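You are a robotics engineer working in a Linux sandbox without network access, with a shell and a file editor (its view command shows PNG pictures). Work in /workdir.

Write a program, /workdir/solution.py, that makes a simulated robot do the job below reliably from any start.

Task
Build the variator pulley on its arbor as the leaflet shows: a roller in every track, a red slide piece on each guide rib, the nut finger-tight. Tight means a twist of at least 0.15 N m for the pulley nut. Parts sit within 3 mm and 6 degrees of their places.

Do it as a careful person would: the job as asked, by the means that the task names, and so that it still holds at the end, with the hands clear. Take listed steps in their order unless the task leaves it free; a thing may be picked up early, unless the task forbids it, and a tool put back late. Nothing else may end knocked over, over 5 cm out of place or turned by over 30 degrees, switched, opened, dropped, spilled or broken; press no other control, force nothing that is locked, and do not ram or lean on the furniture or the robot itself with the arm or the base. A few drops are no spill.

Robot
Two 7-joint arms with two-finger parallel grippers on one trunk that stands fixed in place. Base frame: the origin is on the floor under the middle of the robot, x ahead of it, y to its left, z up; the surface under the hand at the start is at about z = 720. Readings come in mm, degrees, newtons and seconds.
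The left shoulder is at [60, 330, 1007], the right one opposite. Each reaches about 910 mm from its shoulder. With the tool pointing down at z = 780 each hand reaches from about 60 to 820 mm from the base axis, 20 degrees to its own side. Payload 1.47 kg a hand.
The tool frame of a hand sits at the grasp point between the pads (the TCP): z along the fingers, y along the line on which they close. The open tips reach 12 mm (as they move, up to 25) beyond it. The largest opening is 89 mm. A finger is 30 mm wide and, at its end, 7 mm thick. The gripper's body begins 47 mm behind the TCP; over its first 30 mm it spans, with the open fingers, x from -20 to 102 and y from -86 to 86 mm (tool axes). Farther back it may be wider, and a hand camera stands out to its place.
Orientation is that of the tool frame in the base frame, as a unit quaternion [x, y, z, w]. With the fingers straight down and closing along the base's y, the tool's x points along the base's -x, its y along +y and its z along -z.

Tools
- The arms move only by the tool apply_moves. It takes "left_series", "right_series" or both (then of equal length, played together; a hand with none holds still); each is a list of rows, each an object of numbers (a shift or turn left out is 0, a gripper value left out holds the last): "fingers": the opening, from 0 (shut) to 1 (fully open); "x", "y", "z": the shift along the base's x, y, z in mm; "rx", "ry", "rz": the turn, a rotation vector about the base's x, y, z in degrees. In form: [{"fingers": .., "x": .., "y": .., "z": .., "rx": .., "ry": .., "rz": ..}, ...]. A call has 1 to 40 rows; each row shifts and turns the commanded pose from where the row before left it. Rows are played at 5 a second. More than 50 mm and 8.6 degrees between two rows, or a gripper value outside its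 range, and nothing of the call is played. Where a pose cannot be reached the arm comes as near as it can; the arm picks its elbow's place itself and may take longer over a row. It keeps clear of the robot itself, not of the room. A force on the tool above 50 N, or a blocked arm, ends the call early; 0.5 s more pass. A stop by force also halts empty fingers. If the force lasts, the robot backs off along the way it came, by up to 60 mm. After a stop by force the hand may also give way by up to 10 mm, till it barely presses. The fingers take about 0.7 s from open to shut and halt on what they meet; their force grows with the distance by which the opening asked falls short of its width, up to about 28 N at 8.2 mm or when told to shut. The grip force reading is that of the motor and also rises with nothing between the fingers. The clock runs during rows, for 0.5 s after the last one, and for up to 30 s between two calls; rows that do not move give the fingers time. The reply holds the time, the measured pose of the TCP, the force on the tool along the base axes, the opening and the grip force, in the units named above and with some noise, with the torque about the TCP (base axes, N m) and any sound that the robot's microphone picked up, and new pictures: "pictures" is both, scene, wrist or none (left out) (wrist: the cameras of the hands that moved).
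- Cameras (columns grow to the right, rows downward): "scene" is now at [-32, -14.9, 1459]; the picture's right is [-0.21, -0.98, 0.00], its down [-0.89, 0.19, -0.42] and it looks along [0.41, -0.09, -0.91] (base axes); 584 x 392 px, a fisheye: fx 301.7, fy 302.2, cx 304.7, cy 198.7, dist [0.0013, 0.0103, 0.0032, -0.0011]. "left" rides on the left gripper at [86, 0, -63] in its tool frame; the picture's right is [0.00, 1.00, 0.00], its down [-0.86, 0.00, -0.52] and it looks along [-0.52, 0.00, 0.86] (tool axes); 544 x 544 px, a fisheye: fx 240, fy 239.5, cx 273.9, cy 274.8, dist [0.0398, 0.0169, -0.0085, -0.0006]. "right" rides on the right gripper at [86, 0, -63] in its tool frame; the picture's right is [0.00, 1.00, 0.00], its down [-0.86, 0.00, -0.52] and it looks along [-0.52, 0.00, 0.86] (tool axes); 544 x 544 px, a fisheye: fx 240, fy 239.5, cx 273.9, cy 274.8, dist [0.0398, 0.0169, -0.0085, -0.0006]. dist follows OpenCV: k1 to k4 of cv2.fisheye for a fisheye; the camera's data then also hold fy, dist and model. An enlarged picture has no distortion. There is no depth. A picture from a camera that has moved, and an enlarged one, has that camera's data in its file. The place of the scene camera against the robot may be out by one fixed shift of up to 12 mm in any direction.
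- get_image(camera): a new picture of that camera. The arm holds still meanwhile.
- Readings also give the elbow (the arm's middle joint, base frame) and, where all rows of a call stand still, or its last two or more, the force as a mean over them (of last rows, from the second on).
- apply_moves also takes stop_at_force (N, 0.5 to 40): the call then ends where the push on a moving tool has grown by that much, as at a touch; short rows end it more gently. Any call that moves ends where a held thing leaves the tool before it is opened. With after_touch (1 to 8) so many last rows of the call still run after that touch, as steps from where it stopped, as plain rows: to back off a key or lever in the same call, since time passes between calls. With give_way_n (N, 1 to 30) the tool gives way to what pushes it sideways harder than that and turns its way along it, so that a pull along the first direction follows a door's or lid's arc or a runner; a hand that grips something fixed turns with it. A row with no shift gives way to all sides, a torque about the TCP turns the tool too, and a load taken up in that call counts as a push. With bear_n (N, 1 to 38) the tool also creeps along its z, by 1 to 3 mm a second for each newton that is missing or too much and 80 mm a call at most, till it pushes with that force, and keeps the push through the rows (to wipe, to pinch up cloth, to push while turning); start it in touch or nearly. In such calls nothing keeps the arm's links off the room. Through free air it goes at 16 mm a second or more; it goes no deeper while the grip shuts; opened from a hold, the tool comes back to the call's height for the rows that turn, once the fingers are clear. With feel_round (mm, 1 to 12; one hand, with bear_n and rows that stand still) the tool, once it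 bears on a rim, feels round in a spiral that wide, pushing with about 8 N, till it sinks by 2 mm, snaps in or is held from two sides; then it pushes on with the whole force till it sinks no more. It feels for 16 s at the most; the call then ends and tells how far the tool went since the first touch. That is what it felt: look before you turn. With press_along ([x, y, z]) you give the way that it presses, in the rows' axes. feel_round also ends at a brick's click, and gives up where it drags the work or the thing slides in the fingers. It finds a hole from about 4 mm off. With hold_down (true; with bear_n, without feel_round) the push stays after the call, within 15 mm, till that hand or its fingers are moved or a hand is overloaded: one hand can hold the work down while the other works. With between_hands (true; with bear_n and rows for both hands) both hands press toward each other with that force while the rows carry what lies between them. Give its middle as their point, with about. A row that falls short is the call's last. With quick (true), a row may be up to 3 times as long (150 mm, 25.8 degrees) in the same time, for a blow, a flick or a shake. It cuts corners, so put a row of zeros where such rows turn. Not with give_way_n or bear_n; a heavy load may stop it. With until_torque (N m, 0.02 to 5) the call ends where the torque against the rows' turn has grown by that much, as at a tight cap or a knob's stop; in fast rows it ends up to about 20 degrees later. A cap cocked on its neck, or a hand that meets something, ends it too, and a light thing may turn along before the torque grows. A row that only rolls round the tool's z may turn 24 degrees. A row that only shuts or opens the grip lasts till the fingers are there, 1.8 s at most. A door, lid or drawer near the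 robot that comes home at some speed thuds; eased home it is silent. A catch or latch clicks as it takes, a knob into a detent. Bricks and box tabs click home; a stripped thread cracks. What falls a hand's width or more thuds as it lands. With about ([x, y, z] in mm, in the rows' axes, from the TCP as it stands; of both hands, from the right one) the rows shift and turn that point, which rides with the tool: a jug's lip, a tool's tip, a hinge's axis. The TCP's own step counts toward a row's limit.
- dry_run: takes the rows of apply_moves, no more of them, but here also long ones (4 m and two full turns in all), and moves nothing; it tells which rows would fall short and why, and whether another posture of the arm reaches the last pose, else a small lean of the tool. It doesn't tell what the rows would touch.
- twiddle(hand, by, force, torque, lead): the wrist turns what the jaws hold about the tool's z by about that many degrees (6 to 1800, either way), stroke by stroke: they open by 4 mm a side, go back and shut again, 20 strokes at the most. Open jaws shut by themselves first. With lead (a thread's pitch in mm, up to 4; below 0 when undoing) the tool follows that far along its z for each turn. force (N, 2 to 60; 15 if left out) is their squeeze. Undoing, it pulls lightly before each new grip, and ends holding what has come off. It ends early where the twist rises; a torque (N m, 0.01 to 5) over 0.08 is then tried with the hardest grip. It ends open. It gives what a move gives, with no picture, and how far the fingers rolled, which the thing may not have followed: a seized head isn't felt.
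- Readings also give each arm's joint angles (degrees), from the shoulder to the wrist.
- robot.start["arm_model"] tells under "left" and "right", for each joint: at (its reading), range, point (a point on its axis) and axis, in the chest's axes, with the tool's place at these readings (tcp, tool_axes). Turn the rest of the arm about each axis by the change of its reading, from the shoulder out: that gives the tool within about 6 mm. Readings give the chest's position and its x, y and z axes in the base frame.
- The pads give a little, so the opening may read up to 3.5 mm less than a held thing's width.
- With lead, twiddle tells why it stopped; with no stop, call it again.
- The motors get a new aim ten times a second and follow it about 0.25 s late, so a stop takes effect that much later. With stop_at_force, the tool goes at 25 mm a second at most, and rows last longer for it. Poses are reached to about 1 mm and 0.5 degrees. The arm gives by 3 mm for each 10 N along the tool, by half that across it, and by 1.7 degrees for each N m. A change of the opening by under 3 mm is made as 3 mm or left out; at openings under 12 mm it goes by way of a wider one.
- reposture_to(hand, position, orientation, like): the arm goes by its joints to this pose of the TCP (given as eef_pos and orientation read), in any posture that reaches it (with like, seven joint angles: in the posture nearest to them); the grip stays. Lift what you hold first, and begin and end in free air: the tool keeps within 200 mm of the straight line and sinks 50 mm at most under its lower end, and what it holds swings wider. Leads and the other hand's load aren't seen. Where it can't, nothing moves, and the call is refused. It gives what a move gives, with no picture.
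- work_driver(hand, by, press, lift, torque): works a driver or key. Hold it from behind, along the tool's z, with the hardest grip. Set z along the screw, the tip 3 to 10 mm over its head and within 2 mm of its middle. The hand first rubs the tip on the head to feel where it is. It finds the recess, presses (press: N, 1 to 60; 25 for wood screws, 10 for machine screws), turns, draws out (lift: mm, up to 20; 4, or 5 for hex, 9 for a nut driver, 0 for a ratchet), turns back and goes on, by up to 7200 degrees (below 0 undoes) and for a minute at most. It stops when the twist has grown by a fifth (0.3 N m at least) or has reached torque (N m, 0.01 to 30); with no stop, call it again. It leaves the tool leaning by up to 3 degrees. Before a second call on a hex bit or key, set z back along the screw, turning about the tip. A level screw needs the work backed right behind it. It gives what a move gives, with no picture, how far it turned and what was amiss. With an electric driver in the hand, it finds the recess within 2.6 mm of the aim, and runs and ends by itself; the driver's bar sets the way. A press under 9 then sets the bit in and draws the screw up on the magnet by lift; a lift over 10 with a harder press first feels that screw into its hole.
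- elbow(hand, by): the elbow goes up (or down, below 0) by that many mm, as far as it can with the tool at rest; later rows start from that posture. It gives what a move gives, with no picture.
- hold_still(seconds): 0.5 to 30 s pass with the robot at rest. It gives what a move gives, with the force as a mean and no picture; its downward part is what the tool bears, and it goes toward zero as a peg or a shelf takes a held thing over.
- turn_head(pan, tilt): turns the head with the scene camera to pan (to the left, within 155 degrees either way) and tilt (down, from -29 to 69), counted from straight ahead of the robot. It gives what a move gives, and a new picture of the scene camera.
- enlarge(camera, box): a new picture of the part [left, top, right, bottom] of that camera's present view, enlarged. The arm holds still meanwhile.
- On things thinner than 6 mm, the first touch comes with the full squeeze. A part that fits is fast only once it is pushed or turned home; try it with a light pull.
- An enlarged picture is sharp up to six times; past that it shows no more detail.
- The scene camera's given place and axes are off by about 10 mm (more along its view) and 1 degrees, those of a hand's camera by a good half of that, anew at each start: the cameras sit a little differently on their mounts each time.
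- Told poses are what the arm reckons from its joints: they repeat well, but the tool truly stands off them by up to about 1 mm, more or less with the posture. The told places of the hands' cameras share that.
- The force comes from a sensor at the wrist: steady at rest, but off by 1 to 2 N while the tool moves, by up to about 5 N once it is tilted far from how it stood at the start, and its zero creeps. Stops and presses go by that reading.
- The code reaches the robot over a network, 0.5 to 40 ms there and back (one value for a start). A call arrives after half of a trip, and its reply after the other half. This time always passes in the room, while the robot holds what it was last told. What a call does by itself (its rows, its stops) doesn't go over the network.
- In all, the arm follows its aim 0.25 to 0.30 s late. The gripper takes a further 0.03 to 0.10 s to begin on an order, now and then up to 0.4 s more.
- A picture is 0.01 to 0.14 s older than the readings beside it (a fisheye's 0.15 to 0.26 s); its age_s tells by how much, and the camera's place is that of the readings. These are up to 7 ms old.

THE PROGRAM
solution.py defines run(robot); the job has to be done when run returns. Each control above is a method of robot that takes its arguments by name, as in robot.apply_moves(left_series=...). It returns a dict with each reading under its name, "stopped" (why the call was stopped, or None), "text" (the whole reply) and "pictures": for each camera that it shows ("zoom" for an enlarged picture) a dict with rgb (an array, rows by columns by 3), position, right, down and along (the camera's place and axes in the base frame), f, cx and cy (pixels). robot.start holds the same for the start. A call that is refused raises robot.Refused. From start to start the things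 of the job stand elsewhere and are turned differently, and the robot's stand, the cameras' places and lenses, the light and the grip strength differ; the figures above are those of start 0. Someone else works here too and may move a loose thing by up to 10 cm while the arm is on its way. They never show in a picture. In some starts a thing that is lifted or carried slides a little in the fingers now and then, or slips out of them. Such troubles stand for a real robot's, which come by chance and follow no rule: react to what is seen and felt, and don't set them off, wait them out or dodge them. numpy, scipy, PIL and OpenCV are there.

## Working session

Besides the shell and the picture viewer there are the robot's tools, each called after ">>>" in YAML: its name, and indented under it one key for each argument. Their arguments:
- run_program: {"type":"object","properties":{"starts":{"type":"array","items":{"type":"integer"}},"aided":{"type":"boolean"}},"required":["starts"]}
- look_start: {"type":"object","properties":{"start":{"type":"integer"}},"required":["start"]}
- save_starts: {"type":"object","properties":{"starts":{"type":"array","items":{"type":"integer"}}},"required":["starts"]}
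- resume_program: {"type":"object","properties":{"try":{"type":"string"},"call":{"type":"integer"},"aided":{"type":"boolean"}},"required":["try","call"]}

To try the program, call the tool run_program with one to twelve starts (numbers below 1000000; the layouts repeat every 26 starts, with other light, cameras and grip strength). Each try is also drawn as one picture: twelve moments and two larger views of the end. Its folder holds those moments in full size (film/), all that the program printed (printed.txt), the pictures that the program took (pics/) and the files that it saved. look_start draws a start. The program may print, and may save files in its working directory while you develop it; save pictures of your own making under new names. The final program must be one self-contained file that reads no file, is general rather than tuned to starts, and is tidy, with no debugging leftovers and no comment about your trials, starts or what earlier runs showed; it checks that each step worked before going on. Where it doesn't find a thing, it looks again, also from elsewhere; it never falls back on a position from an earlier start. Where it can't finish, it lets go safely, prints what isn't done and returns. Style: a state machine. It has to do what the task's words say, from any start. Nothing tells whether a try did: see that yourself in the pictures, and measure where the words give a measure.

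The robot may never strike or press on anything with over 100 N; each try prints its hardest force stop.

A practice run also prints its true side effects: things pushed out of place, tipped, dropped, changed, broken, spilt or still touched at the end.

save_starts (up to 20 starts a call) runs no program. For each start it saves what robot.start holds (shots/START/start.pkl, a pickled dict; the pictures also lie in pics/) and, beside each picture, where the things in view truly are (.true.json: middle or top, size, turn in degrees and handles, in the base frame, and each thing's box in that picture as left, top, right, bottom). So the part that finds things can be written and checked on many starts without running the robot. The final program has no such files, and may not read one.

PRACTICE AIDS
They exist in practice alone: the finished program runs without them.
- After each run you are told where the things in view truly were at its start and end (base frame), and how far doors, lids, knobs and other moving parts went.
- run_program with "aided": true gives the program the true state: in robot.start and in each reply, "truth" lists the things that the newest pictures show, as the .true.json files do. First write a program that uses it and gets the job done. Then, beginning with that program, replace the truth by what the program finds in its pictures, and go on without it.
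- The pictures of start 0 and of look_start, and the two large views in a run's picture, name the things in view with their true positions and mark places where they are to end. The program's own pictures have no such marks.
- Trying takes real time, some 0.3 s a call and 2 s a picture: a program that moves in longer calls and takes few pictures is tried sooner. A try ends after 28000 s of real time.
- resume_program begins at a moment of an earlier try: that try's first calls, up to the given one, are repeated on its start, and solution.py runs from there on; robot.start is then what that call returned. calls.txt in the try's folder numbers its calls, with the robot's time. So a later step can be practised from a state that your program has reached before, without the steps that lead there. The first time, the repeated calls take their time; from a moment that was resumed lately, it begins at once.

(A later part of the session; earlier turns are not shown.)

```bash
cd /workdir && cat dev/src/50_job* dev/src/60_run*
```

```text
# ---------------------------------------------------------------- the job

PATIENCE, MOST_STEPS = 10, 300
EASY_REACH = 672.0
PECKS = [np.eye(4), np.eye(4), *[shift(0.6 * way) for way in (Y, -Y, X, -X)], turn(1.5 * Z), turn(-1.5 * Z),
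         *[shift(1.2 * heading(a)) for a in (45, 225, 135, 315)]]


class Missing(Trouble):
    """The whole bench was searched in vain."""


class State(Enum):
    PREPARE = auto()
    SURVEY = auto()
    CHOOSE = auto()
    DRAW_ARBOR = auto()
    PLAN = auto()
    NUDGE = auto()
    PICK = auto()
    SET_DOWN = auto()
    AIM = auto()
    INSERT = auto()
    TIGHTEN = auto()
    CHECK = auto()
    RECOVER = auto()
    WITHDRAW = auto()
    DONE = auto()


class Job:
    """The state machine: each state is the method of its name, which returns the next state.

    stage is the state in which the work goes on after a recovery.
    """

    def __init__(self, robot):
        self.robot, self.bench = robot, Bench()
        self.arms = [Arm(robot, "left"), Arm(robot, "right")]
        self.arm, self.carry = self.arms[0], None
        self.state = self.stage = State.PREPARE
        self.troubles = self.steps = 0
        self.jammed = False

    def step(self):
        state = self.state
        try:
            self.state = getattr(self, state.name.lower())()
        except (Trouble, self.robot.Refused) as trouble:
            print(f"{state.name.lower()}: {trouble}")
            self.troubles += 4 if isinstance(trouble, Missing) else 1
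            self.state = State.DONE if state is State.WITHDRAW else State.RECOVER
        self.steps += 1
        if self.state is not State.DONE and (self.troubles > PATIENCE or self.steps > MOST_STEPS):
            self.state = State.WITHDRAW

    @property
    def seat(self):
        return next((seat for seat in SEATS if seat not in self.bench.built), None)

    # ---- states

    def prepare(self):
        for arm in sorted(self.arms, key=lambda arm: -abs(arm.pose[1, 3])):
            arm.reposture(arm.posture(arm.home))
            arm.go(arm.home, opening=FULL_OPENING)
            arm.calibrate()
        self.stage = State.SURVEY
        return State.SURVEY

    def survey(self):
        self.glance()
        board = self.find(ROLLER_BOARD)
        self.find(PULLEY_BOARD)
        self.find(ARBOR)
        for tile in ((85, 70, 8), (-95, 70, 8), (-95, -80, 8), (85, -80, 8)):
            self.scan(place(board.pose, tile))
        self.stage = State.PLAN
        return State.CHOOSE

    def choose(self):
        if self.seat is None:
            return State.WITHDRAW
        arbor = self.bench.one(ARBOR) or self.find(ARBOR)
        far = min(apart(arbor.middle, arm.shoulder) for arm in self.arms) > EASY_REACH + 13
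        return State.DRAW_ARBOR if far else self.stage

    def draw_arbor(self):
        """Slides the arbor by its shaft to where a hand can stand upright over it."""
        arbor = self.find(ARBOR)
        arm, relief = self.arm, self.bench.relief()
        outwards = unit((arbor.middle - arm.shoulder) * [1, 1, 0])
        pick = Choices([arm], self.bench.relief(without=arbor), SHAFT_GRIPS, arbor.pose @ np.array(spins(ROUND))).best(arm)
        self.grasp(pick, SHAFT_GRIPS, relief)
        arm.go(shift((EASY_REACH - apart(arbor.middle, arm.shoulder) - 4) * outwards) @ arm.pose, step=5)
        arm.go(shift(4 * outwards) @ arm.pose)
        self.let_go(40)
        arbor.pose = shift((origin(arm.pose) - origin(pick)) * [1, 1, 0]) @ arbor.pose
        self.find(ARBOR)
        return State.CHOOSE

    def plan(self):
        """Finds the next part and a way to carry it, unless it has already come to rest in a seat."""
        bench, thing = self.bench, self.find(self.seat.kind)
        for seat in [self.seat] if self.seat.on_shaft else SEATS:
            if seat.kind is thing.kind and seat not in bench.built and bench.sits(seat, thing):
                bench.book(seat, thing)
                return State.CHOOSE
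        arms = sorted(self.arms, key=lambda arm: arm is not self.arm)
        self.carry = plan_carry(bench, arms, thing, self.seat, self.troubles)
        if self.carry and self.carry.arm is not self.arm:
            thing = self.examine(thing.kind, thing.middle, self.carry.arm)
            if thing is None:
                bench.leads.append(Lead(self.seat.kind.colour, self.carry.thing.middle, np.inf))
                raise Trouble(f"the {self.arm.name} hand does not see the {self.seat.kind.name}")
            self.carry = plan_carry(bench, [self.arm], thing, self.seat, self.troubles)
        return State.PICK if self.carry else State.NUDGE

    def nudge(self):
        """Pushes a part that cannot be taken as it lies."""
        bench, thing = self.bench, self.find(self.seat.kind)
        arm, (first, last) = self.arm, plan_nudge(bench, self.arm, thing)
        self.approach(first, 0, bench.relief())
        arm.feel(last, 4)
        self.rise()
        self.troubles += 1
        return State.CHOOSE

    def pick(self):
        arm, carry = self.arm, self.carry
        self.grasp(carry.pick, carry.grips, self.bench.relief())
        carry.in_hand = inverse(arm.pose) @ carry.thing.pose
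        carry.in_hand[1, 3] = (inverse(carry.pick) @ carry.thing.pose)[1, 3]
        self.bench.things.remove(carry.thing)
        self.rise()
        self.check_grip(carry.grips)
        return State.AIM if carry.to_seat else State.SET_DOWN

    def set_down(self):
        if not self.line_up([]):
            return State.SET_DOWN
        self.arm.go(raised(self.carry.put, 25), raised(self.carry.put, 7))
        self.lay_down(12)
        return State.CHOOSE

    def aim(self):
        """Measures the seat and the part in the hand. A big part hides the seat, so that is seen from the side first."""
        bench, arm, carry = self.bench, self.arm, self.carry
        middle = bench.one(ARBOR).middle
        if carry.thing.kind.big or angle(carry.put[:3, 2], -Z) > 25:
            views = self.views_of(middle, 230, 95, (0,))
        else:
            self.hover_over_put()
            views = [self.look([middle], 85)]
        if not bench.track_assembly(views):
            self.find(ARBOR)
            self.replan_put()
        elif self.line_up(views):
            return State.INSERT if carry.to_seat else State.SET_DOWN
        return State.AIM if carry.to_seat else State.SET_DOWN

    def insert(self):
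        arm, carry, seat = self.arm, self.carry, self.seat
        target = self.bench.seat_pose(seat)
        frame = at(turn(azimuth(target[:, 0]) * Z), origin(target))
        entry = height = seat.entry - ((carry.put @ carry.in_hand)[2, 3] - target[2, 3])
        arm.go(raised(carry.put, entry + 12))
        for peck in PECKS:
            put = frame @ peck @ inverse(frame) @ carry.put
            goal = raised(put, -1.5)
            arm.go(raised(put, height + 4), step=8)
            if arm.feel(goal, 3) and seat.on_shaft and 2 < arm.pose[2, 3] - put[2, 3] < entry + 2:
                if arm.pose[2, 3] - put[2, 3] > entry - 6:
                    arm.feel_round()
                else:
                    arm.feel(goal, 8)
            height = arm.pose[2, 3] - put[2, 3]
            if height < min(2, entry / 3):
                self.stage = State.TIGHTEN if seat.kind is NUT else State.CHECK
                self.let_go(carry.grips.opening)
                return State.CHOOSE
            arm.go(raised(put, height + 8), step=8)
        raise Trouble(f"the {seat.kind.name} does not go in")

    def tighten(self):
        """Turns the nut down by its flats. One that has jammed is first turned back to find the thread's start."""
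        self.take_turn(self.handiest(self.bench.one(ARBOR).middle))
        nut, _ = self.sight()
        arm, bench = self.arm, self.bench
        pose, relief = bench.upright_on_shaft(nut.pose), bench.relief()
        if distance(pose, nut.pose) > 2.5 or angle(nut.pose[:3, 2], Z) > 10:
            self.stage = State.PLAN
            bench.things.insert(0, nut)
            raise Trouble("the nut does not sit on the thread")
        hold = Choices([arm], relief, TURNING_GRIPS, NUT.alike(pose)).best(arm)
        self.grasp(hold, TURNING_GRIPS, relief)
        for by in [-240] * self.jammed + [540] * 6:
            sunk, tight = arm.twiddle(by)
            if tight and by > 0:
                self.stage, self.jammed = State.CHECK, False
                self.let_go(40)
                return State.CHECK
            hold = raised(hold, -sunk)
            arm.go(tool_pose(origin(hold), spin_and_lean(arm.pose)[0]))
        self.jammed = True
        raise Trouble("the nut has not come tight")

    def check(self):
        bench, seat = self.bench, self.seat
        thing, views = self.sight()
        self.stage = State.PLAN
        if not bench.sits(seat, thing):
            if seat.kind is NUT:
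                self.stage, self.jammed = State.TIGHTEN, True
            else:
                bench.things.insert(0, thing)
            off, askew = bench.misfit(seat, thing.pose)
            raise Trouble(f"the {seat.kind.name} is {off:.1f} mm and {askew:.0f} degrees off its place")
        bench.book(seat, thing)
        if not seat.on_shaft:
            bench.audit(views)
        self.troubles = 0
        return State.CHOOSE

    def recover(self):
        """Gets the hand clear. A part that is still held is aimed anew or set down; a lost one is looked for."""
        arm, carry = self.arm, self.carry
        arm.aim = arm.pose
        if self.holding and not self.gripped(carry.grips):
            point = np.r_[(arm.pose @ carry.in_hand)[:2, 3], TABLE + 12]
            self.let_go(FULL_OPENING if arm.pose[2, 3] > CRUISE - 5 else carry.grips.opening)
            self.bench.leads.append(Lead(carry.thing.kind.colour, point, np.inf))
            self.scan(point)
        elif self.holding and carry.to_seat:
            carry.to_seat = self.troubles % 2 == 1 and self.bench.one(ARBOR) is not None
            self.rise()
            self.replan_put()
            return State.AIM if carry.to_seat else State.SET_DOWN
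        else:
            self.lay_down(arm.pose[2, 3] - TABLE)
        return self.stage if self.stage in (State.PREPARE, State.SURVEY) else State.CHOOSE

    def withdraw(self):
        self.lay_down(self.arm.pose[2, 3] - TABLE)
        self.arm.travel(self.arm.home, self.bench.relief())
        return State.DONE

    # ---- looking

    def take_turn(self, arm):
        """One arm works while the other waits at the side."""
        if arm is not self.arm:
            self.arm.travel(self.arm.home, self.bench.relief())
            self.arm = arm

    def handiest(self, point):
        """The arm to work at a point: the one that holds a part, or else the one nearest to it and to the arbor."""
        def cost(arm):
            arbor = self.bench.one(ARBOR)
            aloof = arbor is not None and apart(arbor.middle, arm.shoulder) > EASY_REACH + 25
            return max(apart(point, arm.shoulder), 770 * aloof, 680) + 5 * (arm is not self.arm)

        return self.arm if self.holding else min(self.arms, key=cost)

    def look(self, points, margin):
        view = self.arm.look(points, margin)
        view.load = Thing(self.carry.thing.kind, self.carry.in_hand) if self.holding else None
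        return view

    def views_of(self, point, far, margin, sides, twist=0):
        """Pictures of a point from angles to either side, with the hand turned by about the twist."""
        arm, relief, views = self.arm, self.bench.relief(), []
        ahead = -0.05 if self.holding and self.carry.thing.kind.big else 0.36
        spin = spin_and_lean(self.carry.put if self.holding else arm.pose)[0] + twist + 70 * self.troubles
        if not self.holding and arm.opening < FULL_OPENING - 5:
            arm.grip(FULL_OPENING)
        for pose in arm.vantages(point, far, ahead, sides, relief, spin):
            arm.travel(pose, relief)
            arm.rest_for()
            views.append(self.look([point], margin))
        return views

    def sight(self):
        """The part that was let go last as it lies at its seat, and the pictures that show it."""
        bench, seat, views = self.bench, self.seat, []
        for twist in (0, 90):
            views += self.views_of(place(bench.one(ARBOR).pose, (0, 0, 65)), 215, 70, (-20, 20), twist)
            if not bench.track_assembly(views):
                self.find(ARBOR)
                raise Trouble("the arbor has been moved")
            thing = bench.sight(seat, views)
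            if thing.score > CERTAIN and np.less(bench.misfit(seat, thing.pose), (2, 5)).all():
                break
        if thing.score < SURE:
            self.stage = State.PLAN
            bench.leads.append(Lead(seat.kind.colour, thing.middle, np.inf))
            raise Trouble(f"the {seat.kind.name} is not to be seen in its place")
        return thing, views

    def glance(self):
        """Leads on the big things, from the head."""
        lens = self.robot.turn_head(pan=0, tilt=50)["pictures"]["scene"]
        pixels = fisheye_pixels(lens, place(inverse(told_pose(lens)), lattice([380, 950], [-600, 0, 600], [TABLE])))
        frame = np.r_[pixels.min(0), pixels.max(0)].round().astype(int).tolist()
        view = View(self.robot.enlarge(camera="scene", box=frame)["pictures"]["zoom"], np.eye(4))
        view.grey = grey_of([view])
        self.bench.note_leads(view, (ARBOR, ROLLER_BOARD), np.array([400, 0, TABLE]), 560)

    def scan(self, point):
        self.take_turn(self.handiest(point))
        for view in self.views_of(point, 330, 115, (0,)):
            self.bench.note_leads(view, BIG_THINGS + SMALL_PARTS, point, 125)

    def examine(self, kind, point, arm=None):
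        """Looks closely at a point from two sides, and from two more in doubt. Returns the thing of that kind there, if any."""
        self.take_turn(arm or self.handiest(point))
        size, views = kind.shape.radius, []
        for twist in (0, 90):
            views += self.views_of(point, 200 + 1.1 * size, 45 + 0.8 * size, (-20, 20), twist)
            if not LIKELY < self.bench.study(views, kind, point) < (SURE if kind.level else CERTAIN):
                break
        if views and kind.colour == "wood":
            self.bench.note_leads(views[0], (PULLEY, PLATE), point, 190)
        near = [thing for thing in self.bench.things if thing.kind is kind and thing.near(point)]
        return min(near, key=lambda thing: apart(thing.middle, point), default=None)

    def find(self, kind):
        """A thing of that kind, freshly seen: where one was lost or known, else where one was glimpsed, else anywhere."""
        bench = self.bench
        tiles = lattice([340, 500, 660, 820], spread(640, 160), [TABLE + 8])
        tiles = sorted(tiles, key=lambda tile: -apart(tile, origin(self.arm.pose)))
        for _ in range(80):
            leads = [lead for lead in bench.leads if lead.colour == kind.colour]
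            if bench.one(kind) and all(lead.likeness < np.inf for lead in leads):
                point = bench.one(kind).middle
            elif leads:
                lead = max(leads, key=bench.promise)
                bench.leads.remove(lead)
                point = lead.point
            elif tiles:
                self.scan(tiles.pop())
                continue
            else:
                break
            thing = self.examine(kind, point)
            if thing:
                return thing
        raise Missing(f"no {kind.name} is to be found")

    # ---- handling

    @property
    def holding(self):
        return self.carry is not None and self.carry.in_hand is not None

    def approach(self, pose, opening, relief):
        """Brings the fingers down to a pose. Returns whether they touch something there."""
        arm = self.arm
        if pose is None:
            raise Trouble("the hand cannot get there")
        arm.travel(arm.hover(pose), relief)
        arm.go(backed(pose, 40), backed(pose, 24), opening=opening)
        met = arm.feel(pose, 4, step=3)
        if distance(arm.pose, pose) > 3:
            raise Trouble("a finger met something on the way down")
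        return met

    def grasp(self, pose, grips, relief):
        touching = self.approach(pose, grips.opening, relief)
        if grips.grazing and (touching or self.arm.feel(raised(pose, -4), 2, step=0.5)):
            self.arm.play([raised(self.arm.aim, -2)])
        self.arm.grip(0)
        self.check_grip(grips)

    def gripped(self, grips):
        return -3.6 < self.arm.opening - grips.width < 1.5 and self.arm.squeeze > 8

    def check_grip(self, grips):
        if not self.gripped(grips):
            raise Trouble(f"the fingers stand {self.arm.opening} mm apart instead of {grips.width}")

    def rise(self):
        arm = self.arm
        if arm.pose[2, 3] < CRUISE - 5:
            high = arm.hover(arm.aim)
            arm.go(raised(arm.aim, 25) if self.holding else backed(arm.aim, 25), step=9)
            arm.go(high)

    def let_go(self, opening):
        self.carry = None
        self.arm.grip(opening)
        self.rise()

    def lay_down(self, depth):
        """Lowers a held part until it touches, by that depth at most, and lets go."""
        arm, carry = self.arm, self.carry
        if self.holding and self.gripped(carry.grips):
            arm.feel(raised(arm.aim, -depth), 2, step=1 if depth < 20 else 4)
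            self.bench.things.insert(0, Thing(carry.thing.kind, arm.pose @ carry.in_hand))
        self.let_go(arm.opening + 7)

    def replan_put(self):
        """Chooses where to put the held part as it now sits in the hand: its seat, a free spot or where it lay."""
        arm, carry, relief = self.arm, self.carry, self.bench.relief()
        grips = Grips(carry.grips.width, inverse(carry.in_hand)[None], np.zeros(1))
        kind = carry.thing.kind
        targets = self.bench.targets(carry.thing, self.seat if carry.to_seat else None, relief)
        for carry.to_seat, poses, fall in itertools.chain(targets, [(False, kind.alike(carry.thing.pose), 20)]):
            on_bench = not carry.to_seat
            put = Choices([arm], relief, grips, poses, fall + 3 * on_bench, on_bench and not kind.big).best(arm)
            if put is not None:
                carry.put = put
                return
        raise Trouble(f"there is no way to put the {kind.name} down")

    def hover_over_put(self):
        arm = self.arm
        high = arm.hover(self.carry.put)
        if distance(arm.pose, high) > 2 or len(waypoints(arm.pose, high)) > 1:
            arm.travel(high, self.bench.relief(), step=25)
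            arm.rest_for()
        self.check_grip(self.carry.grips)

    def line_up(self, views):
        """Hovers over the place for the held part and measures its grip. Returns whether it can go down from there."""
        arm, carry, kind = self.arm, self.carry, self.carry.thing.kind
        self.hover_over_put()
        points = [place(arm.pose @ carry.in_hand, kind.shape.middle)]
        if carry.to_seat:
            points.append(origin(self.bench.seat_pose(self.seat)) + self.seat.entry * Z)
        view = arm.look(points, kind.shape.radius + 6)
        view.load = Thing(kind, *pose_in_hand(kind, carry.in_hand, view))
        if view.load.score > LIKELY:
            carry.in_hand = view.load.pose
        elif carry.to_seat:
            raise Trouble(f"the {kind.name} is not to be made out between the fingers")
        if carry.to_seat:
            self.bench.track_assembly([*views, view])
        self.replan_put()
        return len(waypoints(arm.pose, at(carry.put, origin(arm.pose)))) < 3 and apart(origin(arm.pose), origin(carry.put)) < 45
def run(robot):
    job = Job(robot)
    while job.state is not State.DONE:
        job.step()
    missing = [seat.kind.name for seat in SEATS if seat not in job.bench.built]
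    print("Not fitted: " + ", ".join(missing) if missing else "The pulley is built and its nut is tight.")
```

```bash
cd /workdir && cat dev/src/40_plan* dev/src/27_find*
```

```text
# ---------------------------------------------------------------- grips

@dataclass(eq=False)
class Grips:
    """Ways to hold a part across one width: tool poses in the part's frame, and how weak each is.

    Grips that are not final only serve to set the part down in a better way. In grazing ones the
    fingers bear on what the part lies on.
    """

    width: float
    poses: np.ndarray
    costs: np.ndarray
    final: bool = True
    grazing: bool = False

    @property
    def opening(self):
        return self.width + 5


def pinches(width, patch, pitches, frames=spins(1), rolls=(0,), floor=-np.inf, final=True):
    """Grips along the frames' y on a patch of (x, z) points, with the pads' corners above the floor."""
    patch, poses, costs = np.insert(np.array(patch, float), 1, 0, axis=1), [], []
    for pitch, roll, side, bite in itertools.product(pitches, rolls, spread(10.5, 3.5), (3, 4.3, 5.5, 7.5, 10, 15)):
        tool = turn(roll * X) @ turn(pitch * Y) @ turn(180 * X)
        x, _, z = place(inverse(tool), patch).T
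        middle, tip = x[z < z.min() + bite].mean() + side, z.min() + bite
        depth = np.minimum(tip - z, PAD_HALF - np.abs(x - middle)).max()
        lowest = place(tool, [(middle - PAD_HALF, 0, tip), (middle + PAD_HALF, 0, tip)])[:, 2].min()
        if depth > min(2.5, 0.7 * np.ptp(patch[:, 2])) and lowest > floor and tip < z.max() + 6:
            poses += [frame @ tool @ shift(middle, 0, tip - tip_depth(width)) for frame in frames]
            costs += [16 / depth + abs(roll) / 6 + abs(side) / 14] * len(frames)
    return Grips(width, np.array(poses), np.array(costs), final)


def stripe(z0, z1, half_width=0.0):
    return lattice(spread(half_width, max(half_width / 2, 1)), np.linspace(z0, z1, 15))


def on_corner(point, spin, pitch, opening):
    """A tool pose, pitched in the plane of the pads, that has the pads' lower corners to both sides of a point."""
    return tool_pose(point, spin) @ turn(pitch * Y) @ shift(math.copysign(PAD_HALF, pitch), 0, -tip_depth(opening))


RIM_PINCHES = np.array([on_corner((-np.sign(pitch), 0, -0.4), 0, pitch, 26) for pitch in (-35, -24, -13, 13, 24, 35)])
GRIPS = {
    WASHER: [pinches(26, stripe(-1, 1), spread(18, 6), rolls=spread(14, 7)), Grips(26, RIM_PINCHES, np.full(6, 8.0), grazing=True)],
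    SLEEVE: [pinches(20, stripe(-14, 14), spread(60, 7.5))],
    PULLEY: [pinches(31.15, stripe(18, 24, 6), spread(8, 4), spins(2), floor=18),
             pinches(31.15, stripe(18, 24, 6), spread(50, 10), spins(2), floor=18, final=False)],
    PLATE: [pinches(36, stripe(3, 10.2), spread(28, 7), spins(8, 120), floor=2.6),
            pinches(36, stripe(3, 10.2), spread(60, 10), spins(8, 120), floor=2.6, final=False)],
    ROLLER: [pinches(13, ring(7.4, 0, 24)[:, :2], [0], [turn(90 * X)]),
             pinches(16, stripe(-6, 6), spread(90, 10), final=False)],
    SLIDE: [pinches(13, stripe(-8, 8, 5), spread(21, 7), spins(2)),
            pinches(13, stripe(-8, 8, 5), spread(90, 10), spins(2), final=False),
            pinches(11, stripe(-8, 8, 6), spread(90, 10), spins(4)[1::2], final=False)],
    NUT: [pinches(19.1, stripe(4, 12, 4), spread(60, 10), floor=1),
          pinches(25.2, stripe(0, 1.3), spread(180, 10), spins(4, 60), final=False)],
}
TURNING_GRIPS = Grips(19.1, tool_pose((0, 0, 4.5 + tip_depth(19.1)), 0)[None], np.zeros(1))
SHAFT_GRIPS = pinches(11.8, stripe(55, 79), spread(40, 10))
TOPPLE = 17.0
CHANCE = np.random.default_rng(0)


def backed(pose, way):
    """The tool pose so far up the steepest line in the plane of the pads."""
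    return shift(way * unit(Z - pose[2, 1] * pose[:3, 1])) @ pose


def eased(poses, middles):
    """The tool poses, those that lean far turned a little more upright about the middle of the held part."""
    pitch = np.degrees(np.arctan2(poses[..., 2, 0], -poses[..., 2, 2]))
    vectors = poses[..., :3, 1] * (-TOPPLE * np.sign(pitch) * (np.abs(pitch) > 25))[..., None]
    turns = Rotation.from_rotvec(vectors.reshape(-1, 3), degrees=True).as_matrix().reshape(*pitch.shape, 3, 3)
    poses = poses.copy()
    poses[..., :3, 3] -= middles
    poses[..., :3, :] = turns @ poses[..., :3, :]
    poses[..., :3, 3] += middles + 1.5 * Z * (np.abs(pitch) > 25)[..., None]
    return poses


class Choices:
    """The tool poses for each grip at each pose of a part, and what each costs either arm.

    Where the hand has no room, the part may be held higher by as much as it may fall. On the bench
    it may be set down on its edge, since it rights itself.
    """

    def __init__(self, arms, relief, grips, part_poses, fall=0.0, on_edge=False):
        self.relief, self.grips = relief, grips
        self.poses = np.asarray(part_poses)[None] @ grips.poses[:, None]
        if on_edge:
            self.poses = eased(self.poses, origin(part_poses))
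        strains = [arm.strain(self.poses) for arm in arms]
        usable = np.isfinite(strains).any(0)
        lack = np.full(usable.shape, np.inf)
        lack[usable] = np.maximum(1.2 - relief.hand_gaps(self.poses[usable], grips.opening, least=-fall), 0)
        usable, self.lifts = lack <= fall + 1, np.minimum(lack, fall)
        self.poses[..., 2, 3] += self.lifts
        room = np.where(usable, 3 * (lack - self.lifts) + 0.3 * self.lifts, np.inf)
        for margin in (4, 2):
            usable[usable] = relief.hand_gaps(self.poses[usable], grips.opening, margin, least=0) < 0
            room[usable] += 0.8
        self.costs = {arm: strain + room for arm, strain in zip(arms, strains)}

    def vet(self, arm, grip):
        """The cheapest tool pose for a grip if the arm truly gets there; if not, all like it are struck out."""
        pose = self.poses[grip, self.costs[arm][grip].argmin()]
        way_in = [backed(pose, way) for way in (6, 12, 18, 24)]
        if self.relief.hand_gaps(way_in, self.grips.opening).min() > 0 and arm.hover(pose) is not None:
            return pose
        self.costs[arm][np.abs(self.poses[..., :3, :3] - pose[:3, :3]).max((-1, -2)) < 0.06] = np.inf
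        return None

    def best(self, arm):
        """The best tool pose, the nearer to the present one the better; None if there is none."""
        self.costs[arm] += self.grips.costs[:, None] + 1.5 * np.linalg.norm(self.poses[..., :3, 0] - arm.pose[:3, 0], axis=-1)
        while np.isfinite(self.costs[arm].min()):
            pose = self.vet(arm, self.costs[arm].min(1).argmin())
            if pose is not None:
                return pose
        return None


@dataclass(eq=False)
class Carry:
    """How a part is taken and where it is put: to its seat, or else down on the bench."""

    arm: Arm
    thing: Thing
    grips: Grips
    pick: np.ndarray
    put: np.ndarray
    to_seat: bool
    in_hand: np.ndarray = None


def plan_carry(bench, arms, thing, seat, whim):
    """The cheapest carry that gets a part to its seat or nearer to it; the first arm is preferred.

    whim adds chance to the costs, so that what has failed is not tried in just the same way again.
    """
    relief, options = bench.relief(without=thing), []
    targets = list(bench.targets(thing, seat, relief))
    for grips in GRIPS[thing.kind]:
        picks = Choices(arms, relief, grips, thing.kind.alike(thing.pose))
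        for (to_seat, poses, fall), detours in list(zip(targets, (0, 1, 4)))[not grips.final:]:
            puts = Choices(arms, relief, grips, poses, fall, detours == 1 and not thing.kind.big)
            if to_seat:
                detour = 4 + min(12, *[(grips.costs + 1.5 * costs.min(1)).min() for costs in puts.costs.values()])
            options += [(arm, picks, puts, to_seat, rank + detour * detours + whim * CHANCE.random(len(grips.costs)))
                        for rank, arm in enumerate(arms)]
    for _ in range(150):
        totals = [picks.grips.costs + picks.costs[arm].min(1) + 1.5 * puts.costs[arm].min(1) + extra
                  for arm, picks, puts, _, extra in options]
        best = np.argmin([total.min() for total in totals])
        if np.isinf(totals[best].min()):
            break
        (arm, picks, puts, to_seat, _), grip = options[best], totals[best].argmin()
        pick, put = picks.vet(arm, grip), puts.vet(arm, grip)
        if pick is not None and put is not None:
            return Carry(arm, thing, picks.grips, pick, put, to_seat)
    return None


def plan_nudge(bench, arm, thing):
    """The first and last tool pose of a push, picked by chance, in which a corner of the shut fingers shifts a part."""
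    draws = CHANCE.uniform([-3, -3, 0, 0, 0, 0], [3, 3, 0.7 * thing.kind.shape.radius, 360, 50, 360], (3000, 6))
    lasts = np.array([on_corner(thing.middle + draw[:3], *draw[3:5], 0) for draw in draws])
    ways = np.array([shift(22 * heading(draw[5])) - np.eye(4) for draw in draws])
    costs = arm.strain(lasts) + draws[:, 2]
    costs[bench.relief().hand_gaps(lasts - ways, 0) < 1] = np.inf
    relief = bench.relief(without=thing)
    for i in np.argsort(costs)[:np.isfinite(costs).sum()]:
        poses = np.linspace(lasts[i] - ways[i], lasts[i], 8)
        if relief.hand_gaps(poses, 0).min() > 1 and arm.hover(poses[0]) is not None:
            return poses[0], poses[-1]
    raise Trouble(f"there is no way to get at the {thing.kind.name}")
# ---------------------------------------------------------------- finding things

def tints(rgb):
    """Redness, blueness and brightness on a log scale."""
    level = np.log(cv2.GaussianBlur(rgb, (0, 0), 1.0).astype(np.float32) + 12)
    return np.stack([level[..., 0] - level[..., 1], level[..., 2] - level[..., 1], level[..., 1]], -1)


def grey_of(views):
    """The redness and blueness that a camera gives the concrete of the bench."""
    values = np.concatenate([tints(view.rgb)[::4, ::4].reshape(-1, 3) for view in views])
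    values = values[(values[:, 2] > np.median(values[:, 2])) & (values[:, 2] < 5.45), :2]
    grey = np.array([0.05, -0.07])
    for radius in (0.2, 0.12, 0.08, 0.08):
        near = np.linalg.norm(values - grey, axis=1) < radius
        grey = np.median(values[near], 0) if near.any() else grey
    return grey


def colour_masks(view):
    if "masks" not in view.cache:
        red, blue, bright = np.moveaxis(tints(view.rgb) - [*view.grey, 0], -1, 0)
        neutral = (np.abs(red) < 0.15) & (np.abs(blue) < 0.16)
        view.cache["masks"] = {
            "blue": (blue > 0.36) & (blue + 0.8 * red > 0.12),
            "teal": (red < -0.18) & (blue > 0.05) & (blue + 0.8 * red < 0.08),
            "red": (red > 0.5) & (red + blue > 0.3),
            "orange": (red > 0.24) & (blue < -0.12) & (np.abs(red + blue - 0.08) < 0.18),
            "brass": (blue < -0.42) & (blue + 2.4 * red < -0.12),
            "wood": (blue - red < -0.19) & (red > 0.04) & (red < 0.3) & (blue > -0.45),
            "black": neutral & (bright < np.percentile(bright, 70) - 0.42),
            "steel": neutral}
    return view.cache["masks"]


def plan_view(view, image, centre, radius):
    """An image of the view redrawn as seen from above on the level of the centre, and the place of each new pixel."""
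    side = spread(radius, 1)
    points = (lattice(side, side, [0]) + centre).reshape(len(side), len(side), 3)
    return sample(np.float32(image), view.project(points)), points


def disc_mean(image, radius):
    disc = cv2.getStructuringElement(cv2.MORPH_ELLIPSE, (2 * radius + 1,) * 2).astype(np.float32)
    return cv2.GaussianBlur(cv2.filter2D(image, -1, disc / disc.sum()), (0, 0), radius / 5)


def knots(view, scale):
    """How much sharp edges of all directions gather at each pixel, away from what is coloured."""
    masks = colour_masks(view)
    coloured = np.uint8(masks["blue"] | masks["red"] | masks["brass"] | masks["teal"])
    plain = 1 - cv2.dilate(coloured, np.ones((round(5 * scale) + 2,) * 2))
    clear, doubled = view.crests()
    even, *lopsided = (cv2.GaussianBlur(clear ** 2 * plain * w, (0, 0), 7 * scale) for w in (1, np.cos(doubled), np.sin(doubled)))
    return (even - np.hypot(*lopsided)) * scale * np.minimum(2 * cv2.GaussianBlur(np.float32(masks["steel"]), (0, 0), 5 * scale), 1)


def spots(kind, views, centre, radius):
    """Where about, near a point, all the views show something like the kind: (point, likeness) pairs, the likeliest first.

    A single view cannot tell the height, so the usual one is taken.
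    """
    height, size, least = kind.blob
    levels = [TABLE + height] if len(views) < 2 or kind.level else TABLE + np.arange(2, 115, 4)
    plans = []
    for view in views:
        image = knots(view, view.scale(centre)) if kind.colour == "steel" else colour_masks(view)[kind.colour]
        layers = [plan_view(view, image, (*centre[:2], z), radius + size) for z in levels]
        plans.append([plan if kind.colour == "steel" else disc_mean(plan, size) for plan, _ in layers])
    likeness = np.prod(np.maximum(plans, 0), 0).ravel() ** (1 / len(views)) / least
    points, found = np.reshape([points for _, points in layers], (-1, 3)), []
    left = np.nonzero(likeness > 1)[0]
    while len(left) and len(found) < 12:
        best = left[likeness[left].argmax()]
        found.append((points[best], float(likeness[best])))
        for view in views:
            left = left[off_ray(points[left], origin(view.pose), points[best]) > 1.2 * kind.shape.radius]
    return [(point, value) for point, value in found if apart(point, centre) < radius]


def colour_share(kind, pose, views, screens):
    """How much of what would be seen of a thing shows its colour."""
    hits = [0.5] * 10
    for view in views:
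        points = place(pose, kind.shape.specks(place(inverse(pose), origin(view.pose))))
        column, row = view.project(points[in_sight(points, view, screens)]).round().astype(int).T
        hits.extend(colour_masks(view)[kind.colour][row, column])
    return float(np.mean(hits))


def match(kind, pose, views, screens, *limits):
    """Fits a thing to the views from a pose. Returns it with a score for both its edges and its colour."""
    pose, score = fit(kind.shape, pose, views, screens, *limits)
    if kind is not PULLEY:
        score *= min(0.3 + 1.6 * colour_share(kind, pose, views, screens), 1 if kind.colour == "steel" else 1.5)
    return Thing(kind, pose, score)


def best_of(things):
    return max(things, key=lambda thing: thing.score)


def locate(kind, point, views, screens=()):
    """The best match for a thing whose middle is within some mm of a point."""
    shape = kind.shape
    reach = max(1.5, shape.radius / 22)
    if kind.level:
        point, loose = np.r_[point[:2], TABLE + shape.middle[2]], (15, 15, 2, 0.3, 0.3, 20)
        wide = lattice(spread(8 * reach, reach), spread(8 * reach, reach), [0])
    else:
        ray, loose = turn(turn_onto(Z, sum(origin(view.pose) - point for view in views))), (5, 5, 5, 20, 20, 20)
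        side = spread(15, 1.85) if kind.colour == "steel" else spread((6 if kind.big else 4) * reach, reach)
        wide = place(ray, lattice(side, side, spread(8 * reach, 2 * reach)))

    def best_fit(poses, offsets, count):
        found = search(shape, poses, offsets, views, screens, reach)[:count]
        return best_of(match(kind, pose, views, screens, 1.2 * reach, loose) for _, pose in found)

    thing = best_fit([shift(point) @ rest @ shift(-shape.middle) for rest in kind.rests], wide, 3)
    if kind.twists:
        return best_of([thing, best_fit([thing.pose @ twist for twist in kind.twists], lattice(*[spread(1, 1)] * 3), 4)])
    return thing


def label_behind(pose, views):
    """Whether the label of the arbor's base lies towards the pose's y."""
    lead = 0.0
    for view in views:
        points = lattice(spread(30, 3), [-62, -58, -54, 54, 58, 62], [11.5])
        points = points[~ARBOR.shape.hides(place(inverse(pose), origin(view.pose)), points)]
        teal = sample(np.float32(colour_masks(view)["teal"]), view.project(place(pose, points))[None])[0]
        lead += ((0.5 - teal) * np.sign(points[:, 1])).sum()
    return lead > 0


def pose_in_hand(kind, expected, view):
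    """The pose of a held part in the tool frame, and the quality of that fit. The pads hold it in their plane."""
    view = copy.copy(view)
    view.pose, view.tool = inverse(view.tool) @ view.pose, np.eye(4)
    loose = (2, 0.3, 2, 6, 15, 20 if kind.big else 6)
    swings = [turn_about(origin(expected), a * Y) @ expected for a in spread(32, 8)]
    guesses = [expected, search(kind.shape, swings, lattice(spread(8, 0.8), [0], spread(8, 0.8)), [view], reach=0.8)[0][1]]
    return max((fit(kind.shape, guess, [view], reach=1.5, loose=loose) for guess in guesses), key=lambda pair: pair[1])
```

```bash
cd /workdir && dev/lg 030_start105 440 530 | cut -c1-200 | head -50; dev/mv 030_start105 450 458 J | cut -c1-260
```

```text
 v96 v97
track arbor [655.2 134.5 719.6] tilt 0.1 yaw -116.2 d[0.02 0.08 -0.29] r[0.1 0.0 0.2] score 0.39
track sliding pulley [655.0 134.4 763.0] tilt 0.1 yaw -28.4 d[-0.46 0.05 0.15] r[-0.1 0.1 -1.9] score 0.52
sight slide piece [653.4 174.8 788.9] tilt 1.4 yaw 90.9 d[-0.23 0.47 0.10] r[-1.1 -0.8 -0.7] score 0.54
== PLAN slide piece 11 call 443 clock 665.0 v98 v99
locate slide piece [ 759. -195. 732.] [757.9 -196.9 725.5] tilt 88.6 yaw 73.9 score 0.73
plan right slide piece w 13 STAGE pick [758.5 -207.7 750.0] spin -88 lean 9@95 put [433.9 22.4 747.3] spin -60 lean 63@-60 part in tool [-7.02 0. 25.86]
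== PICK slide piece 11 call 451 clock 676.9
!! pick: the right arm stopped: stopped in row 4 (right hand): the force on the tool passed its limit at 65 N (the readings are from after the stop); the commanded pose is now the measured one
== RECOVER slide piece 11 call 455 clock 692.5
== PLAN slide piece 11 call 458 clock 695.5 v100 v101
locate slide piece [ 757. -196. 732.] [758.5 -195.4 727.3] tilt 90.4 yaw 130.3 score 0.78
plan right slide piece w 13 STAGE pick [758.7 -203.9 754.6] spin -87 lean 10@91 put [432.0 25.5 746.1] spin -60 lean 63@-60 part in tool [-3.83 -0. 28.36]
== PICK slide piece 11 call 467 clock 707.0
!! pick: the right arm stopped: stopped in row 2 (right hand): the force on the tool passed its limit at 72 N (the readings are from after the stop); the commanded pose is now the measured one
== RECOVER slide piece 11 call 471 clock 722.4
== PLAN slide piece 11 call 474 clock 725.2 v102 v103
locate slide piece [ 758. -196. 732.] [758.1 -196.6 725.7] tilt 89.8 yaw -3.3 score 0.74
plan right slide piece w 13 STAGE pick [759.4 -205.4 753.0] spin -88 lean 10@103 put [432.0 25.5 746.1] spin -60 lean 63@-60 part in tool [-3.83 0. 28.36]
== PICK slide piece 11 call 483 clock 737.9
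!! pick: the right arm stopped: stopped in row 2 (right hand): the force on the tool passed its limit at 76 N (the readings are from after the stop); the commanded pose is now the measured one
== RECOVER slide piece 11 call 487 clock 755.1
== PLAN slide piece 11 call 490 clock 759.0 v104 v105
locate slide piece [ 759. -197. 732.] [758.4 -196.7 724.8] tilt 90.7 yaw 130.9 score 0.65
plan right slide piece w 13 STAGE pick [758.4 -205.0 752.2] spin -88 lean 9@88 put [432.0 25.5 746.1] spin -60 lean 63@-60 part in tool [-3.83 0. 28.36]
== PICK slide piece 11 call 499 clock 774.8
!! pick: the right arm stopped: stopped in row 3 (right hand): the force on the tool passed its limit at 92 N (the readings are from after the stop); the commanded pose is now the measured one
== RECOVER slide piece 11 call 507 clock 801.8
== PLAN slide piece 11 call 511 clock 809.5 v106 v107
locate slide piece [ 763. -195. 732.] [761.7 -194.7 724.8] tilt 90.1 yaw -5.3 score 0.73
plan right slide piece w 13 STAGE pick [762.3 -206.2 749.0] spin -90 lean 10@97 put [433.9 22.4 747.3] spin -60 lean 63@-60 part in tool [-7.02 0. 25.86]
== PICK slide piece 11 call 520 clock 823.9
!! pick: the right arm stopped: stopped in row 3 (right hand): the arm was blocked (hand on something outside); the commanded pose is now the measured one
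== RECOVER slide piece 11 call 528 clock 846.9
!! recover: the right arm stopped: it fell short
450 676.9 hold_still right {seconds=0.5} -> [779.8,-207.3,873.9] [0.0,-0.3,-0.6] [0.01,-0.02,0.04] 88.7 0.0 [1.9,43.9,10.8,76.5,-10.2,40.5,120.2]
452 687.7 reposture_to right  -> [480.2,-260.2,966.0] [0.0,-0.1,-0.3] [0.0,0.02,0.01] 88.7 0.0 [5.6,-7.9,3.6,125.8,0.7,62.2,113.8]
453 688.9 reposture_to right  -> [483.1,-279.7,965.4] [0.3,-0.1,0.0] [0.0,0.07,0.01] 88.7 0.0 [5.4,-7.9,1.3,125.8,0.3,62.2,94.3]
454 691.3 reposture_to right  -> [743.3,-209.7,879.8] [0.1,-0.3,-0.2] [0.06,0.03,0.02] 88.7 0.1 [5.7,52.6,3.0,53.3,6.5,73.7,93.8]
455 692.5 right {rows=4,sum=[15.0,2.6,-106.0,0.0,0.0,0.0],f=[18.0]} -> [758.9,-214.5,861.8] [0.4,-0.3,-0.1] [0.02,0.06,0.0] 17.7 0.0 [8.1,55.3,0.1,51.8,4.2,70.3,97.1] stops so far=1,the hardest at 65 N | stopped in row 4 (right hand)=the force on the tool pass
456 693.5 right {rows=1,sum=[0.0,0.0,0.0,0.0,0.0,0.0],f=[24.7]} -> [758.9,-212.6,862.2] [0.5,-0.6,1.0] [-0.08,0.08,0.05] 24.8 0.0 [7.7,55.2,0.6,52.0,4.7,70.1,96.5] stops so far=1,the hardest at 65 N
457 694.7 right {rows=3,sum=[-0.8,0.0,25.0,0.0,0.0,0.0],f=[]} -> [757.9,-212.1,886.4] [0.1,-0.2,-0.5] [0.02,0.03,0.01] 24.8 0.0 [7.7,54.3,0.5,49.7,4.8,73.3,96.7] stops so far=1,the hardest at 65 N
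458 695.5 right {rows=1,sum=[0.9,-0.7,0.1,-0.3,0.1,-0.1],f=[]} -> [759.4,-213.1,887.2] [0.2,-0.1,-0.2] [0.01,0.05,0.02] 24.8 0.1 [7.6,54.6,0.6,48.9,4.8,73.6,96.7] stops so far=1,the hardest at 65 N
```

```bash
cd /workdir && dev/lg 030_start111 76 95 | cut -c1-200 | head -30; dev/mv 030_start111 78 90 J | cut -c1-260; cat dev/mv; cat dev/dl.py
```

```text
 v22 v23
track arbor [697.4 -95.0 720.9] tilt 0.1 yaw 141.4 d[-0.39 -0.06 0.24] r[-0.1 0.1 0.1] score 0.60
sight washer [697.8 -94.7 762.7] tilt 1.0 yaw 141.5 d[-0.22 -0.52 -0.23] r[-0.6 0.6 0.1] score 1.09
== PLAN steel sleeve 1 call 80 clock 102.3 v24
!! plan: the right arm stopped: stopped in row 4 (right hand): the force on the tool passed its limit at 50 N (the readings are from after the stop); the commanded pose is now the measured one
== RECOVER steel sleeve 1 call 84 clock 107.3
== PLAN steel sleeve 1 call 87 clock 110.8 v25 v26
locate steel sleeve [ 599. -381. 734.] [596.1 -394.1 730.8] tilt 90.1 yaw -17.4 score 0.44
plan right steel sleeve w 20 seat pick [589.7 -417.9 747.4] spin 75 lean 60@75 put [701.7 -111.0 803.7] spin -74 lean 30@105 part in tool [-2. -0. 29.71]
== PICK steel sleeve 1 call 93 clock 116.8
78 101.3 right {rows=4,sum=[46.6,-131.2,0.3,0.0,-0.0,0.1],f=[]} -> [703.4,-166.8,913.6] [-0.4,0.3,-0.2] [-0.05,-0.06,-0.01] 88.8 0.1 [18.2,43.0,-6.7,64.0,4.7,73.2,-7.5]
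79 102.3 hold_still right {seconds=0.5} -> [703.3,-166.5,913.3] [-0.6,0.4,0.0] [-0.05,-0.08,-0.01] 88.8 0.0 [18.3,43.0,-6.6,64.1,4.6,73.2,-7.4]
81 104.7 right {rows=4,sum=[-84.1,-150.1,-49.8,0.0,-0.0,-0.1],f=[]} -> [620.2,-315.7,862.9] [-0.6,0.1,-0.2] [-0.01,-0.09,-0.01] 88.8 0.0 [9.7,23.7,-9.3,103.7,4.5,53.0,-21.0]
82 105.7 hold_still right {seconds=0.5} -> [620.3,-315.8,862.8] [-0.6,0.1,-0.2] [-0.02,-0.09,-0.01] 88.8 0.1 [9.7,23.7,-9.3,103.7,4.5,53.0,-21.0]
84 107.3 right {rows=4,sum=[47.0,-134.3,0.3,0.0,-0.0,0.0],f=[]} -> [664.4,-443.4,863.9] [-0.7,0.5,0.6] [-0.08,-0.11,0.0] 88.8 0.0 [-1.9,33.9,-11.0,87.8,6.7,58.8,-34.0] stops so far=1,the hardest at 50 N | stopped in row 4 (right hand)=the force on the tool pas
85 108.0 right {rows=1,sum=[0.0,0.0,0.0,0.0,0.0,0.0],f=[88.8]} -> [664.2,-443.0,863.9] [-1.0,0.4,0.4] [-0.06,-0.11,-0.03] 88.8 0.1 [-2.0,34.0,-10.9,87.6,6.8,59.0,-34.1] stops so far=1,the hardest at 50 N
86 110.0 right {rows=3,sum=[-0.1,0.2,25.0,0.0,0.0,0.0],f=[]} -> [664.2,-442.6,889.3] [-0.5,0.3,0.1] [-0.04,-0.08,-0.01] 88.8 0.1 [-2.1,32.4,-11.0,85.9,6.4,62.3,-33.9] stops so far=1,the hardest at 50 N
87 110.8 right {rows=1,sum=[0.1,-0.4,-0.1,-0.1,-0.1,0.0],f=[]} -> [664.3,-443.9,889.1] [-0.6,0.3,0.1] [-0.03,-0.08,-0.01] 88.8 0.0 [-2.2,32.5,-11.0,85.8,6.5,62.4,-34.0] stops so far=1,the hardest at 50 N
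88 113.2 right {rows=9,sum=[-2.3,19.0,-25.2,0.4,0.3,70.0],f=[]} -> [660.8,-424.7,863.1] [-0.5,0.2,0.0] [-0.03,-0.08,-0.01] 88.8 0.0 [-10.6,32.5,2.2,89.4,-1.7,58.3,-97.3] stops so far=1,the hardest at 50 N
89 114.2 hold_still right {seconds=0.5} -> [661.0,-424.4,863.3] [-0.5,0.2,0.1] [-0.03,-0.08,-0.01] 88.8 0.1 [-10.6,32.5,2.2,89.4,-1.6,58.3,-97.2] stops so far=1,the hardest at 50 N
#!/usr/bin/env python3
"""dev/mv run a b: compact list of calls"""
import sys,re,glob
r=glob.glob(f'/workdir/runs/{sys.argv[1]}')[0];a,b=int(sys.argv[2]),int(sys.argv[3]);J=len(sys.argv)>4
for l in open(r+'/moves.txt'):
    try: n=int(l.split()[0])
    except: continue
    if a<=n<=b and 'enlarge' not in l:
        l=l.rstrip().replace("apply_moves ","").replace("'","").replace(", ",",").replace(": ","=").replace('stop_at_force','saf')
        l=re.sub(r'\{hand=\w+,position.*?\}','',l)
        if not J: l=re.sub(r' \[(-?[\d.]+,){6}-?[\d.]+\]','',l)
        print(l[:330])
"""dev helpers: load saved views, draw overlays"""
import sys,glob,pickle,time
sys.path.insert(0,'/workdir/dev')
from sol import *
import sol
np.set_printoptions(precision=2,suppress=True,linewidth=200)
def load_view(f):
    d=pickle.load(open(f,'rb'))
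    v=View.__new__(View); v.__dict__.update(d); v.rgb=cv2.imdecode(d['jpg'],1); v.gradients={}; v.n=int(f[-7:-4]); v.cache={}; v.load=None
    return v
def load(run,idx=None):
    fs=sorted(glob.glob(f'/workdir/runs/{run}/v???.pkl'))
    return [load_view(f) for f in fs if idx is None or int(f[-7:-4]) in idx]
def montage(ims,cols,out='/tmp/m.png',size=None,labels=None,rot=True):
    R=[]
    for i,im in enumerate(ims):
        im=np.ascontiguousarray(im[::-1,::-1]) if rot else im.copy()
        if size: im=cv2.resize(im,(size,int(size*im.shape[0]/im.shape[1])),interpolation=cv2.INTER_AREA if size<im.shape[1] else cv2.INTER_CUBIC)
        if labels: cv2.putText(im,str(labels[i]),(3,14),0,0.5,(0,0,0),3); cv2.putText(im,str(labels[i]),(3,14),0,0.5,(255,255,0),1)
        R.append(im)
    while len(R)%cols: R.append(R[0]*0)
    cv2.imwrite(out,np.vstack([np.hstack(R[i:i+cols]) for i in range(0,len(R),cols)])[...,::-1])
def overlay(v,items,k=1,step=0.5,screens=(),gain=1.0):
    im=cv2.resize(v.rgb,None,fx=k,fy=k,interpolation=cv2.INTER_CUBIC)
    if gain!=1: im=(255*(im/255.)**(1/gain)).astype(np.uint8)
    C=[(0,255,0),(255,0,255),(255,255,0),(0,255,255),(255,128,0)]
    for j,(sh,p) in enumerate(items):
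        _,px,_=visible_edges(sh,p,v,[s for s in screens if s[1] is not p],step)
        for u in (px+0.5)*k-0.5: im[int(round(u[1])),int(round(u[0]))]=C[j%5]
    return im
import io,zlib
_KINDS = {k.name: k for k in (*SMALL_PARTS, *BIG_THINGS)}
class _U(pickle.Unpickler):
    def persistent_load(s, p):
        return {'k': lambda: _KINDS[p[1]], 's': lambda: SEATS[p[1]], 'r': lambda: None, 'e': lambda: State[p[1]], 'c': lambda: getattr(sol,p[1]), 'i': lambda: np.zeros(p[1], np.uint8)}[p[0]]()
def snap(run,call):
    return _U(io.BytesIO(zlib.decompress(pickle.load(open(glob.glob(f'/workdir/runs/{run}')[0]+'/snaps.pkl','rb'))[call]))).load()
def crop(v,items,P,mm,size=340,**k):
    s=v.scale(P)*mm; kk=size/(2*s); im=overlay(v,items,k=kk,**k); c=((v.project(np.array(P))+.5)*kk).astype(int); im=np.pad(im,((size,size),(size,size),(0,0))); c+=size
    return im[c[1]-size//2:c[1]+size//2,c[0]-size//2:c[0]+size//2]
def ps(p): return '[%.1f %.1f %.1f] tilt %.1f yaw %.1f' % (*p[:3, 3], angle(p[:3, 2], Z), azimuth(p[:, 0]))
def ts(p):
    s, l = spin_and_lean(p)
    return '[%.1f %.1f %.1f] spin %.0f lean %.0f@%.0f' % (*p[:3, 3], s, np.linalg.norm(l), azimuth(p[:, 2]))
def cs(c): return c and ' '.join(map(str,(c.arm.name, c.thing.kind.name, 'w', c.grips.width, 'seat' if c.to_seat else 'STAGE', 'pick', ts(c.pick), 'put', ts(c.put), 'in tool', origin(inverse(c.pick) @ c.thing.pose), '->', ps(c.put@inverse(c.pick)@c.thing.pose))))
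```

```bash
cd /workdir && ls runs/030_start105 | grep -v '^v' ; ls runs/030_start105/film runs/030_start105/pics | head -30; ls shots | head -40; ls shots/1 shots/1/pics; cat dev/src/00_head*
```

```text
calls.txt
film
film.png
log.txt
moves.txt
pics
printed.txt
snaps.pkl
solution.py
runs/030_start105/film:
00_0s.png
01_36s.png
02_58s.png
03_99s.png
04_167s.png
05_213s.png
06_292s.png
07_361s.png
08_500s.png
09_688s.png
10_763s.png
11_850s.png

runs/030_start105/pics:
000_left.json
000_left.png
000_right.json
000_right.png
000_scene.json
000_scene.png
005_zoom.json
005_zoom.png
006_zoom.json
006_zoom.png
011_zoom.json
011_zoom.png
012_zoom.json
012_zoom.png
013_scene.json
0
1
10
11
12
13
14
15
16
17
18
19
2
20
21
22
23
24
25
26
3
4
44
5
52
6
7
70
8
9
shots/1:
pics
start.pkl

shots/1/pics:
000_left.json
000_left.png
000_left.true.json
000_right.json
000_right.png
000_right.true.json
000_scene.json
000_scene.png
000_scene.true.json
"""Builds the variator pulley on its arbor.

Lengths are in mm, angles in degrees, forces in N. A pose is a 4 x 4 matrix in the base frame.
"""
import copy
import itertools
import math
from dataclasses import dataclass
from enum import Enum, auto
from functools import lru_cache, reduce

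import cv2
import numpy as np
from scipy.spatial.transform import Rotation

X, Y, Z = np.eye(3)


# ---------------------------------------------------------------- poses

def unit(v):
    v = np.asarray(v, float)
    return v / np.maximum(np.linalg.norm(v, axis=-1, keepdims=True), 1e-12)


def shift(*offset):
    pose = np.eye(4)
    pose[:3, 3] = offset if len(offset) == 3 else offset[0]
    return pose


def turn(vector):
    """The pose that turns about the origin by a rotation vector."""
    pose = np.eye(4)
    pose[:3, :3] = cv2.Rodrigues(np.radians(np.asarray(vector, float)))[0]
    return pose


def turn_about(point, vector):
    return shift(point) @ turn(vector) @ shift(-np.asarray(point, float))


def turn_onto(a, b):
    """The shortest rotation vector that takes direction a to direction b."""
    axis = np.cross(a, b)
    return unit(axis) * math.degrees(math.atan2(np.linalg.norm(axis), np.dot(a, b)))


def rotation_vector(pose):
    return Rotation.from_matrix(pose[:3, :3]).as_rotvec(degrees=True)


def inverse(pose):
    back = np.eye(4)
    back[:3, :3] = pose[:3, :3].T
    back[:3, 3] = -pose[:3, :3].T @ pose[:3, 3]
    return back


def place(pose, points):
    return np.asarray(points, float) @ pose[:3, :3].T + pose[:3, 3]


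def origin(pose):
    return pose[..., :3, 3].copy()


def raised(pose, height):
    return shift(0, 0, height) @ pose


def at(pose, point):
    """The same orientation at another point."""
    moved = pose.copy()
    moved[:3, 3] = point
    return moved


def distance(a, b):
    return float(np.linalg.norm(origin(a) - origin(b)))


def apart(a, b):
    """The distance between points as seen from above."""
    return np.linalg.norm(np.subtract(a, b)[..., :2], axis=-1)


def off_ray(points, eye, target):
    """How far points lie off the line of sight from the eye to a target."""
    return np.linalg.norm(np.cross(points - target, unit(target - eye)), axis=-1)


def angle(a, b):
    return math.degrees(math.atan2(np.linalg.norm(np.cross(a, b)), np.dot(a, b)))


def azimuth(v):
    return math.degrees(math.atan2(v[1], v[0]))


def heading(degrees):
    return np.array([math.cos(math.radians(degrees)), math.sin(math.radians(degrees)), 0.0])


def wrap(degrees, period=360.0):
    return (degrees + period / 2) % period - period / 2


def lattice(*axes):
    """All points with their coordinates out of the given lists."""
    return np.stack(np.meshgrid(*axes, indexing="ij"), -1).reshape(-1, len(axes)).astype(float)


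def spread(limit, step):
    """Values a step apart from -limit to limit."""
    count = int(limit / step + 1e-9)
    return np.arange(-count, count + 1) * step


def tool_pose(point, spin, lean=(0.0, 0.0, 0.0)):
    """A tool pointing down with its camera towards the azimuth spin, then leaned by a rotation vector."""
    return shift(point) @ turn(lean) @ turn(spin * Z) @ turn(180 * X)


def spin_and_lean(pose):
    lean = turn_onto(-Z, pose[:3, 2])
    return azimuth((turn(-lean) @ pose)[:3, 0]), lean
```

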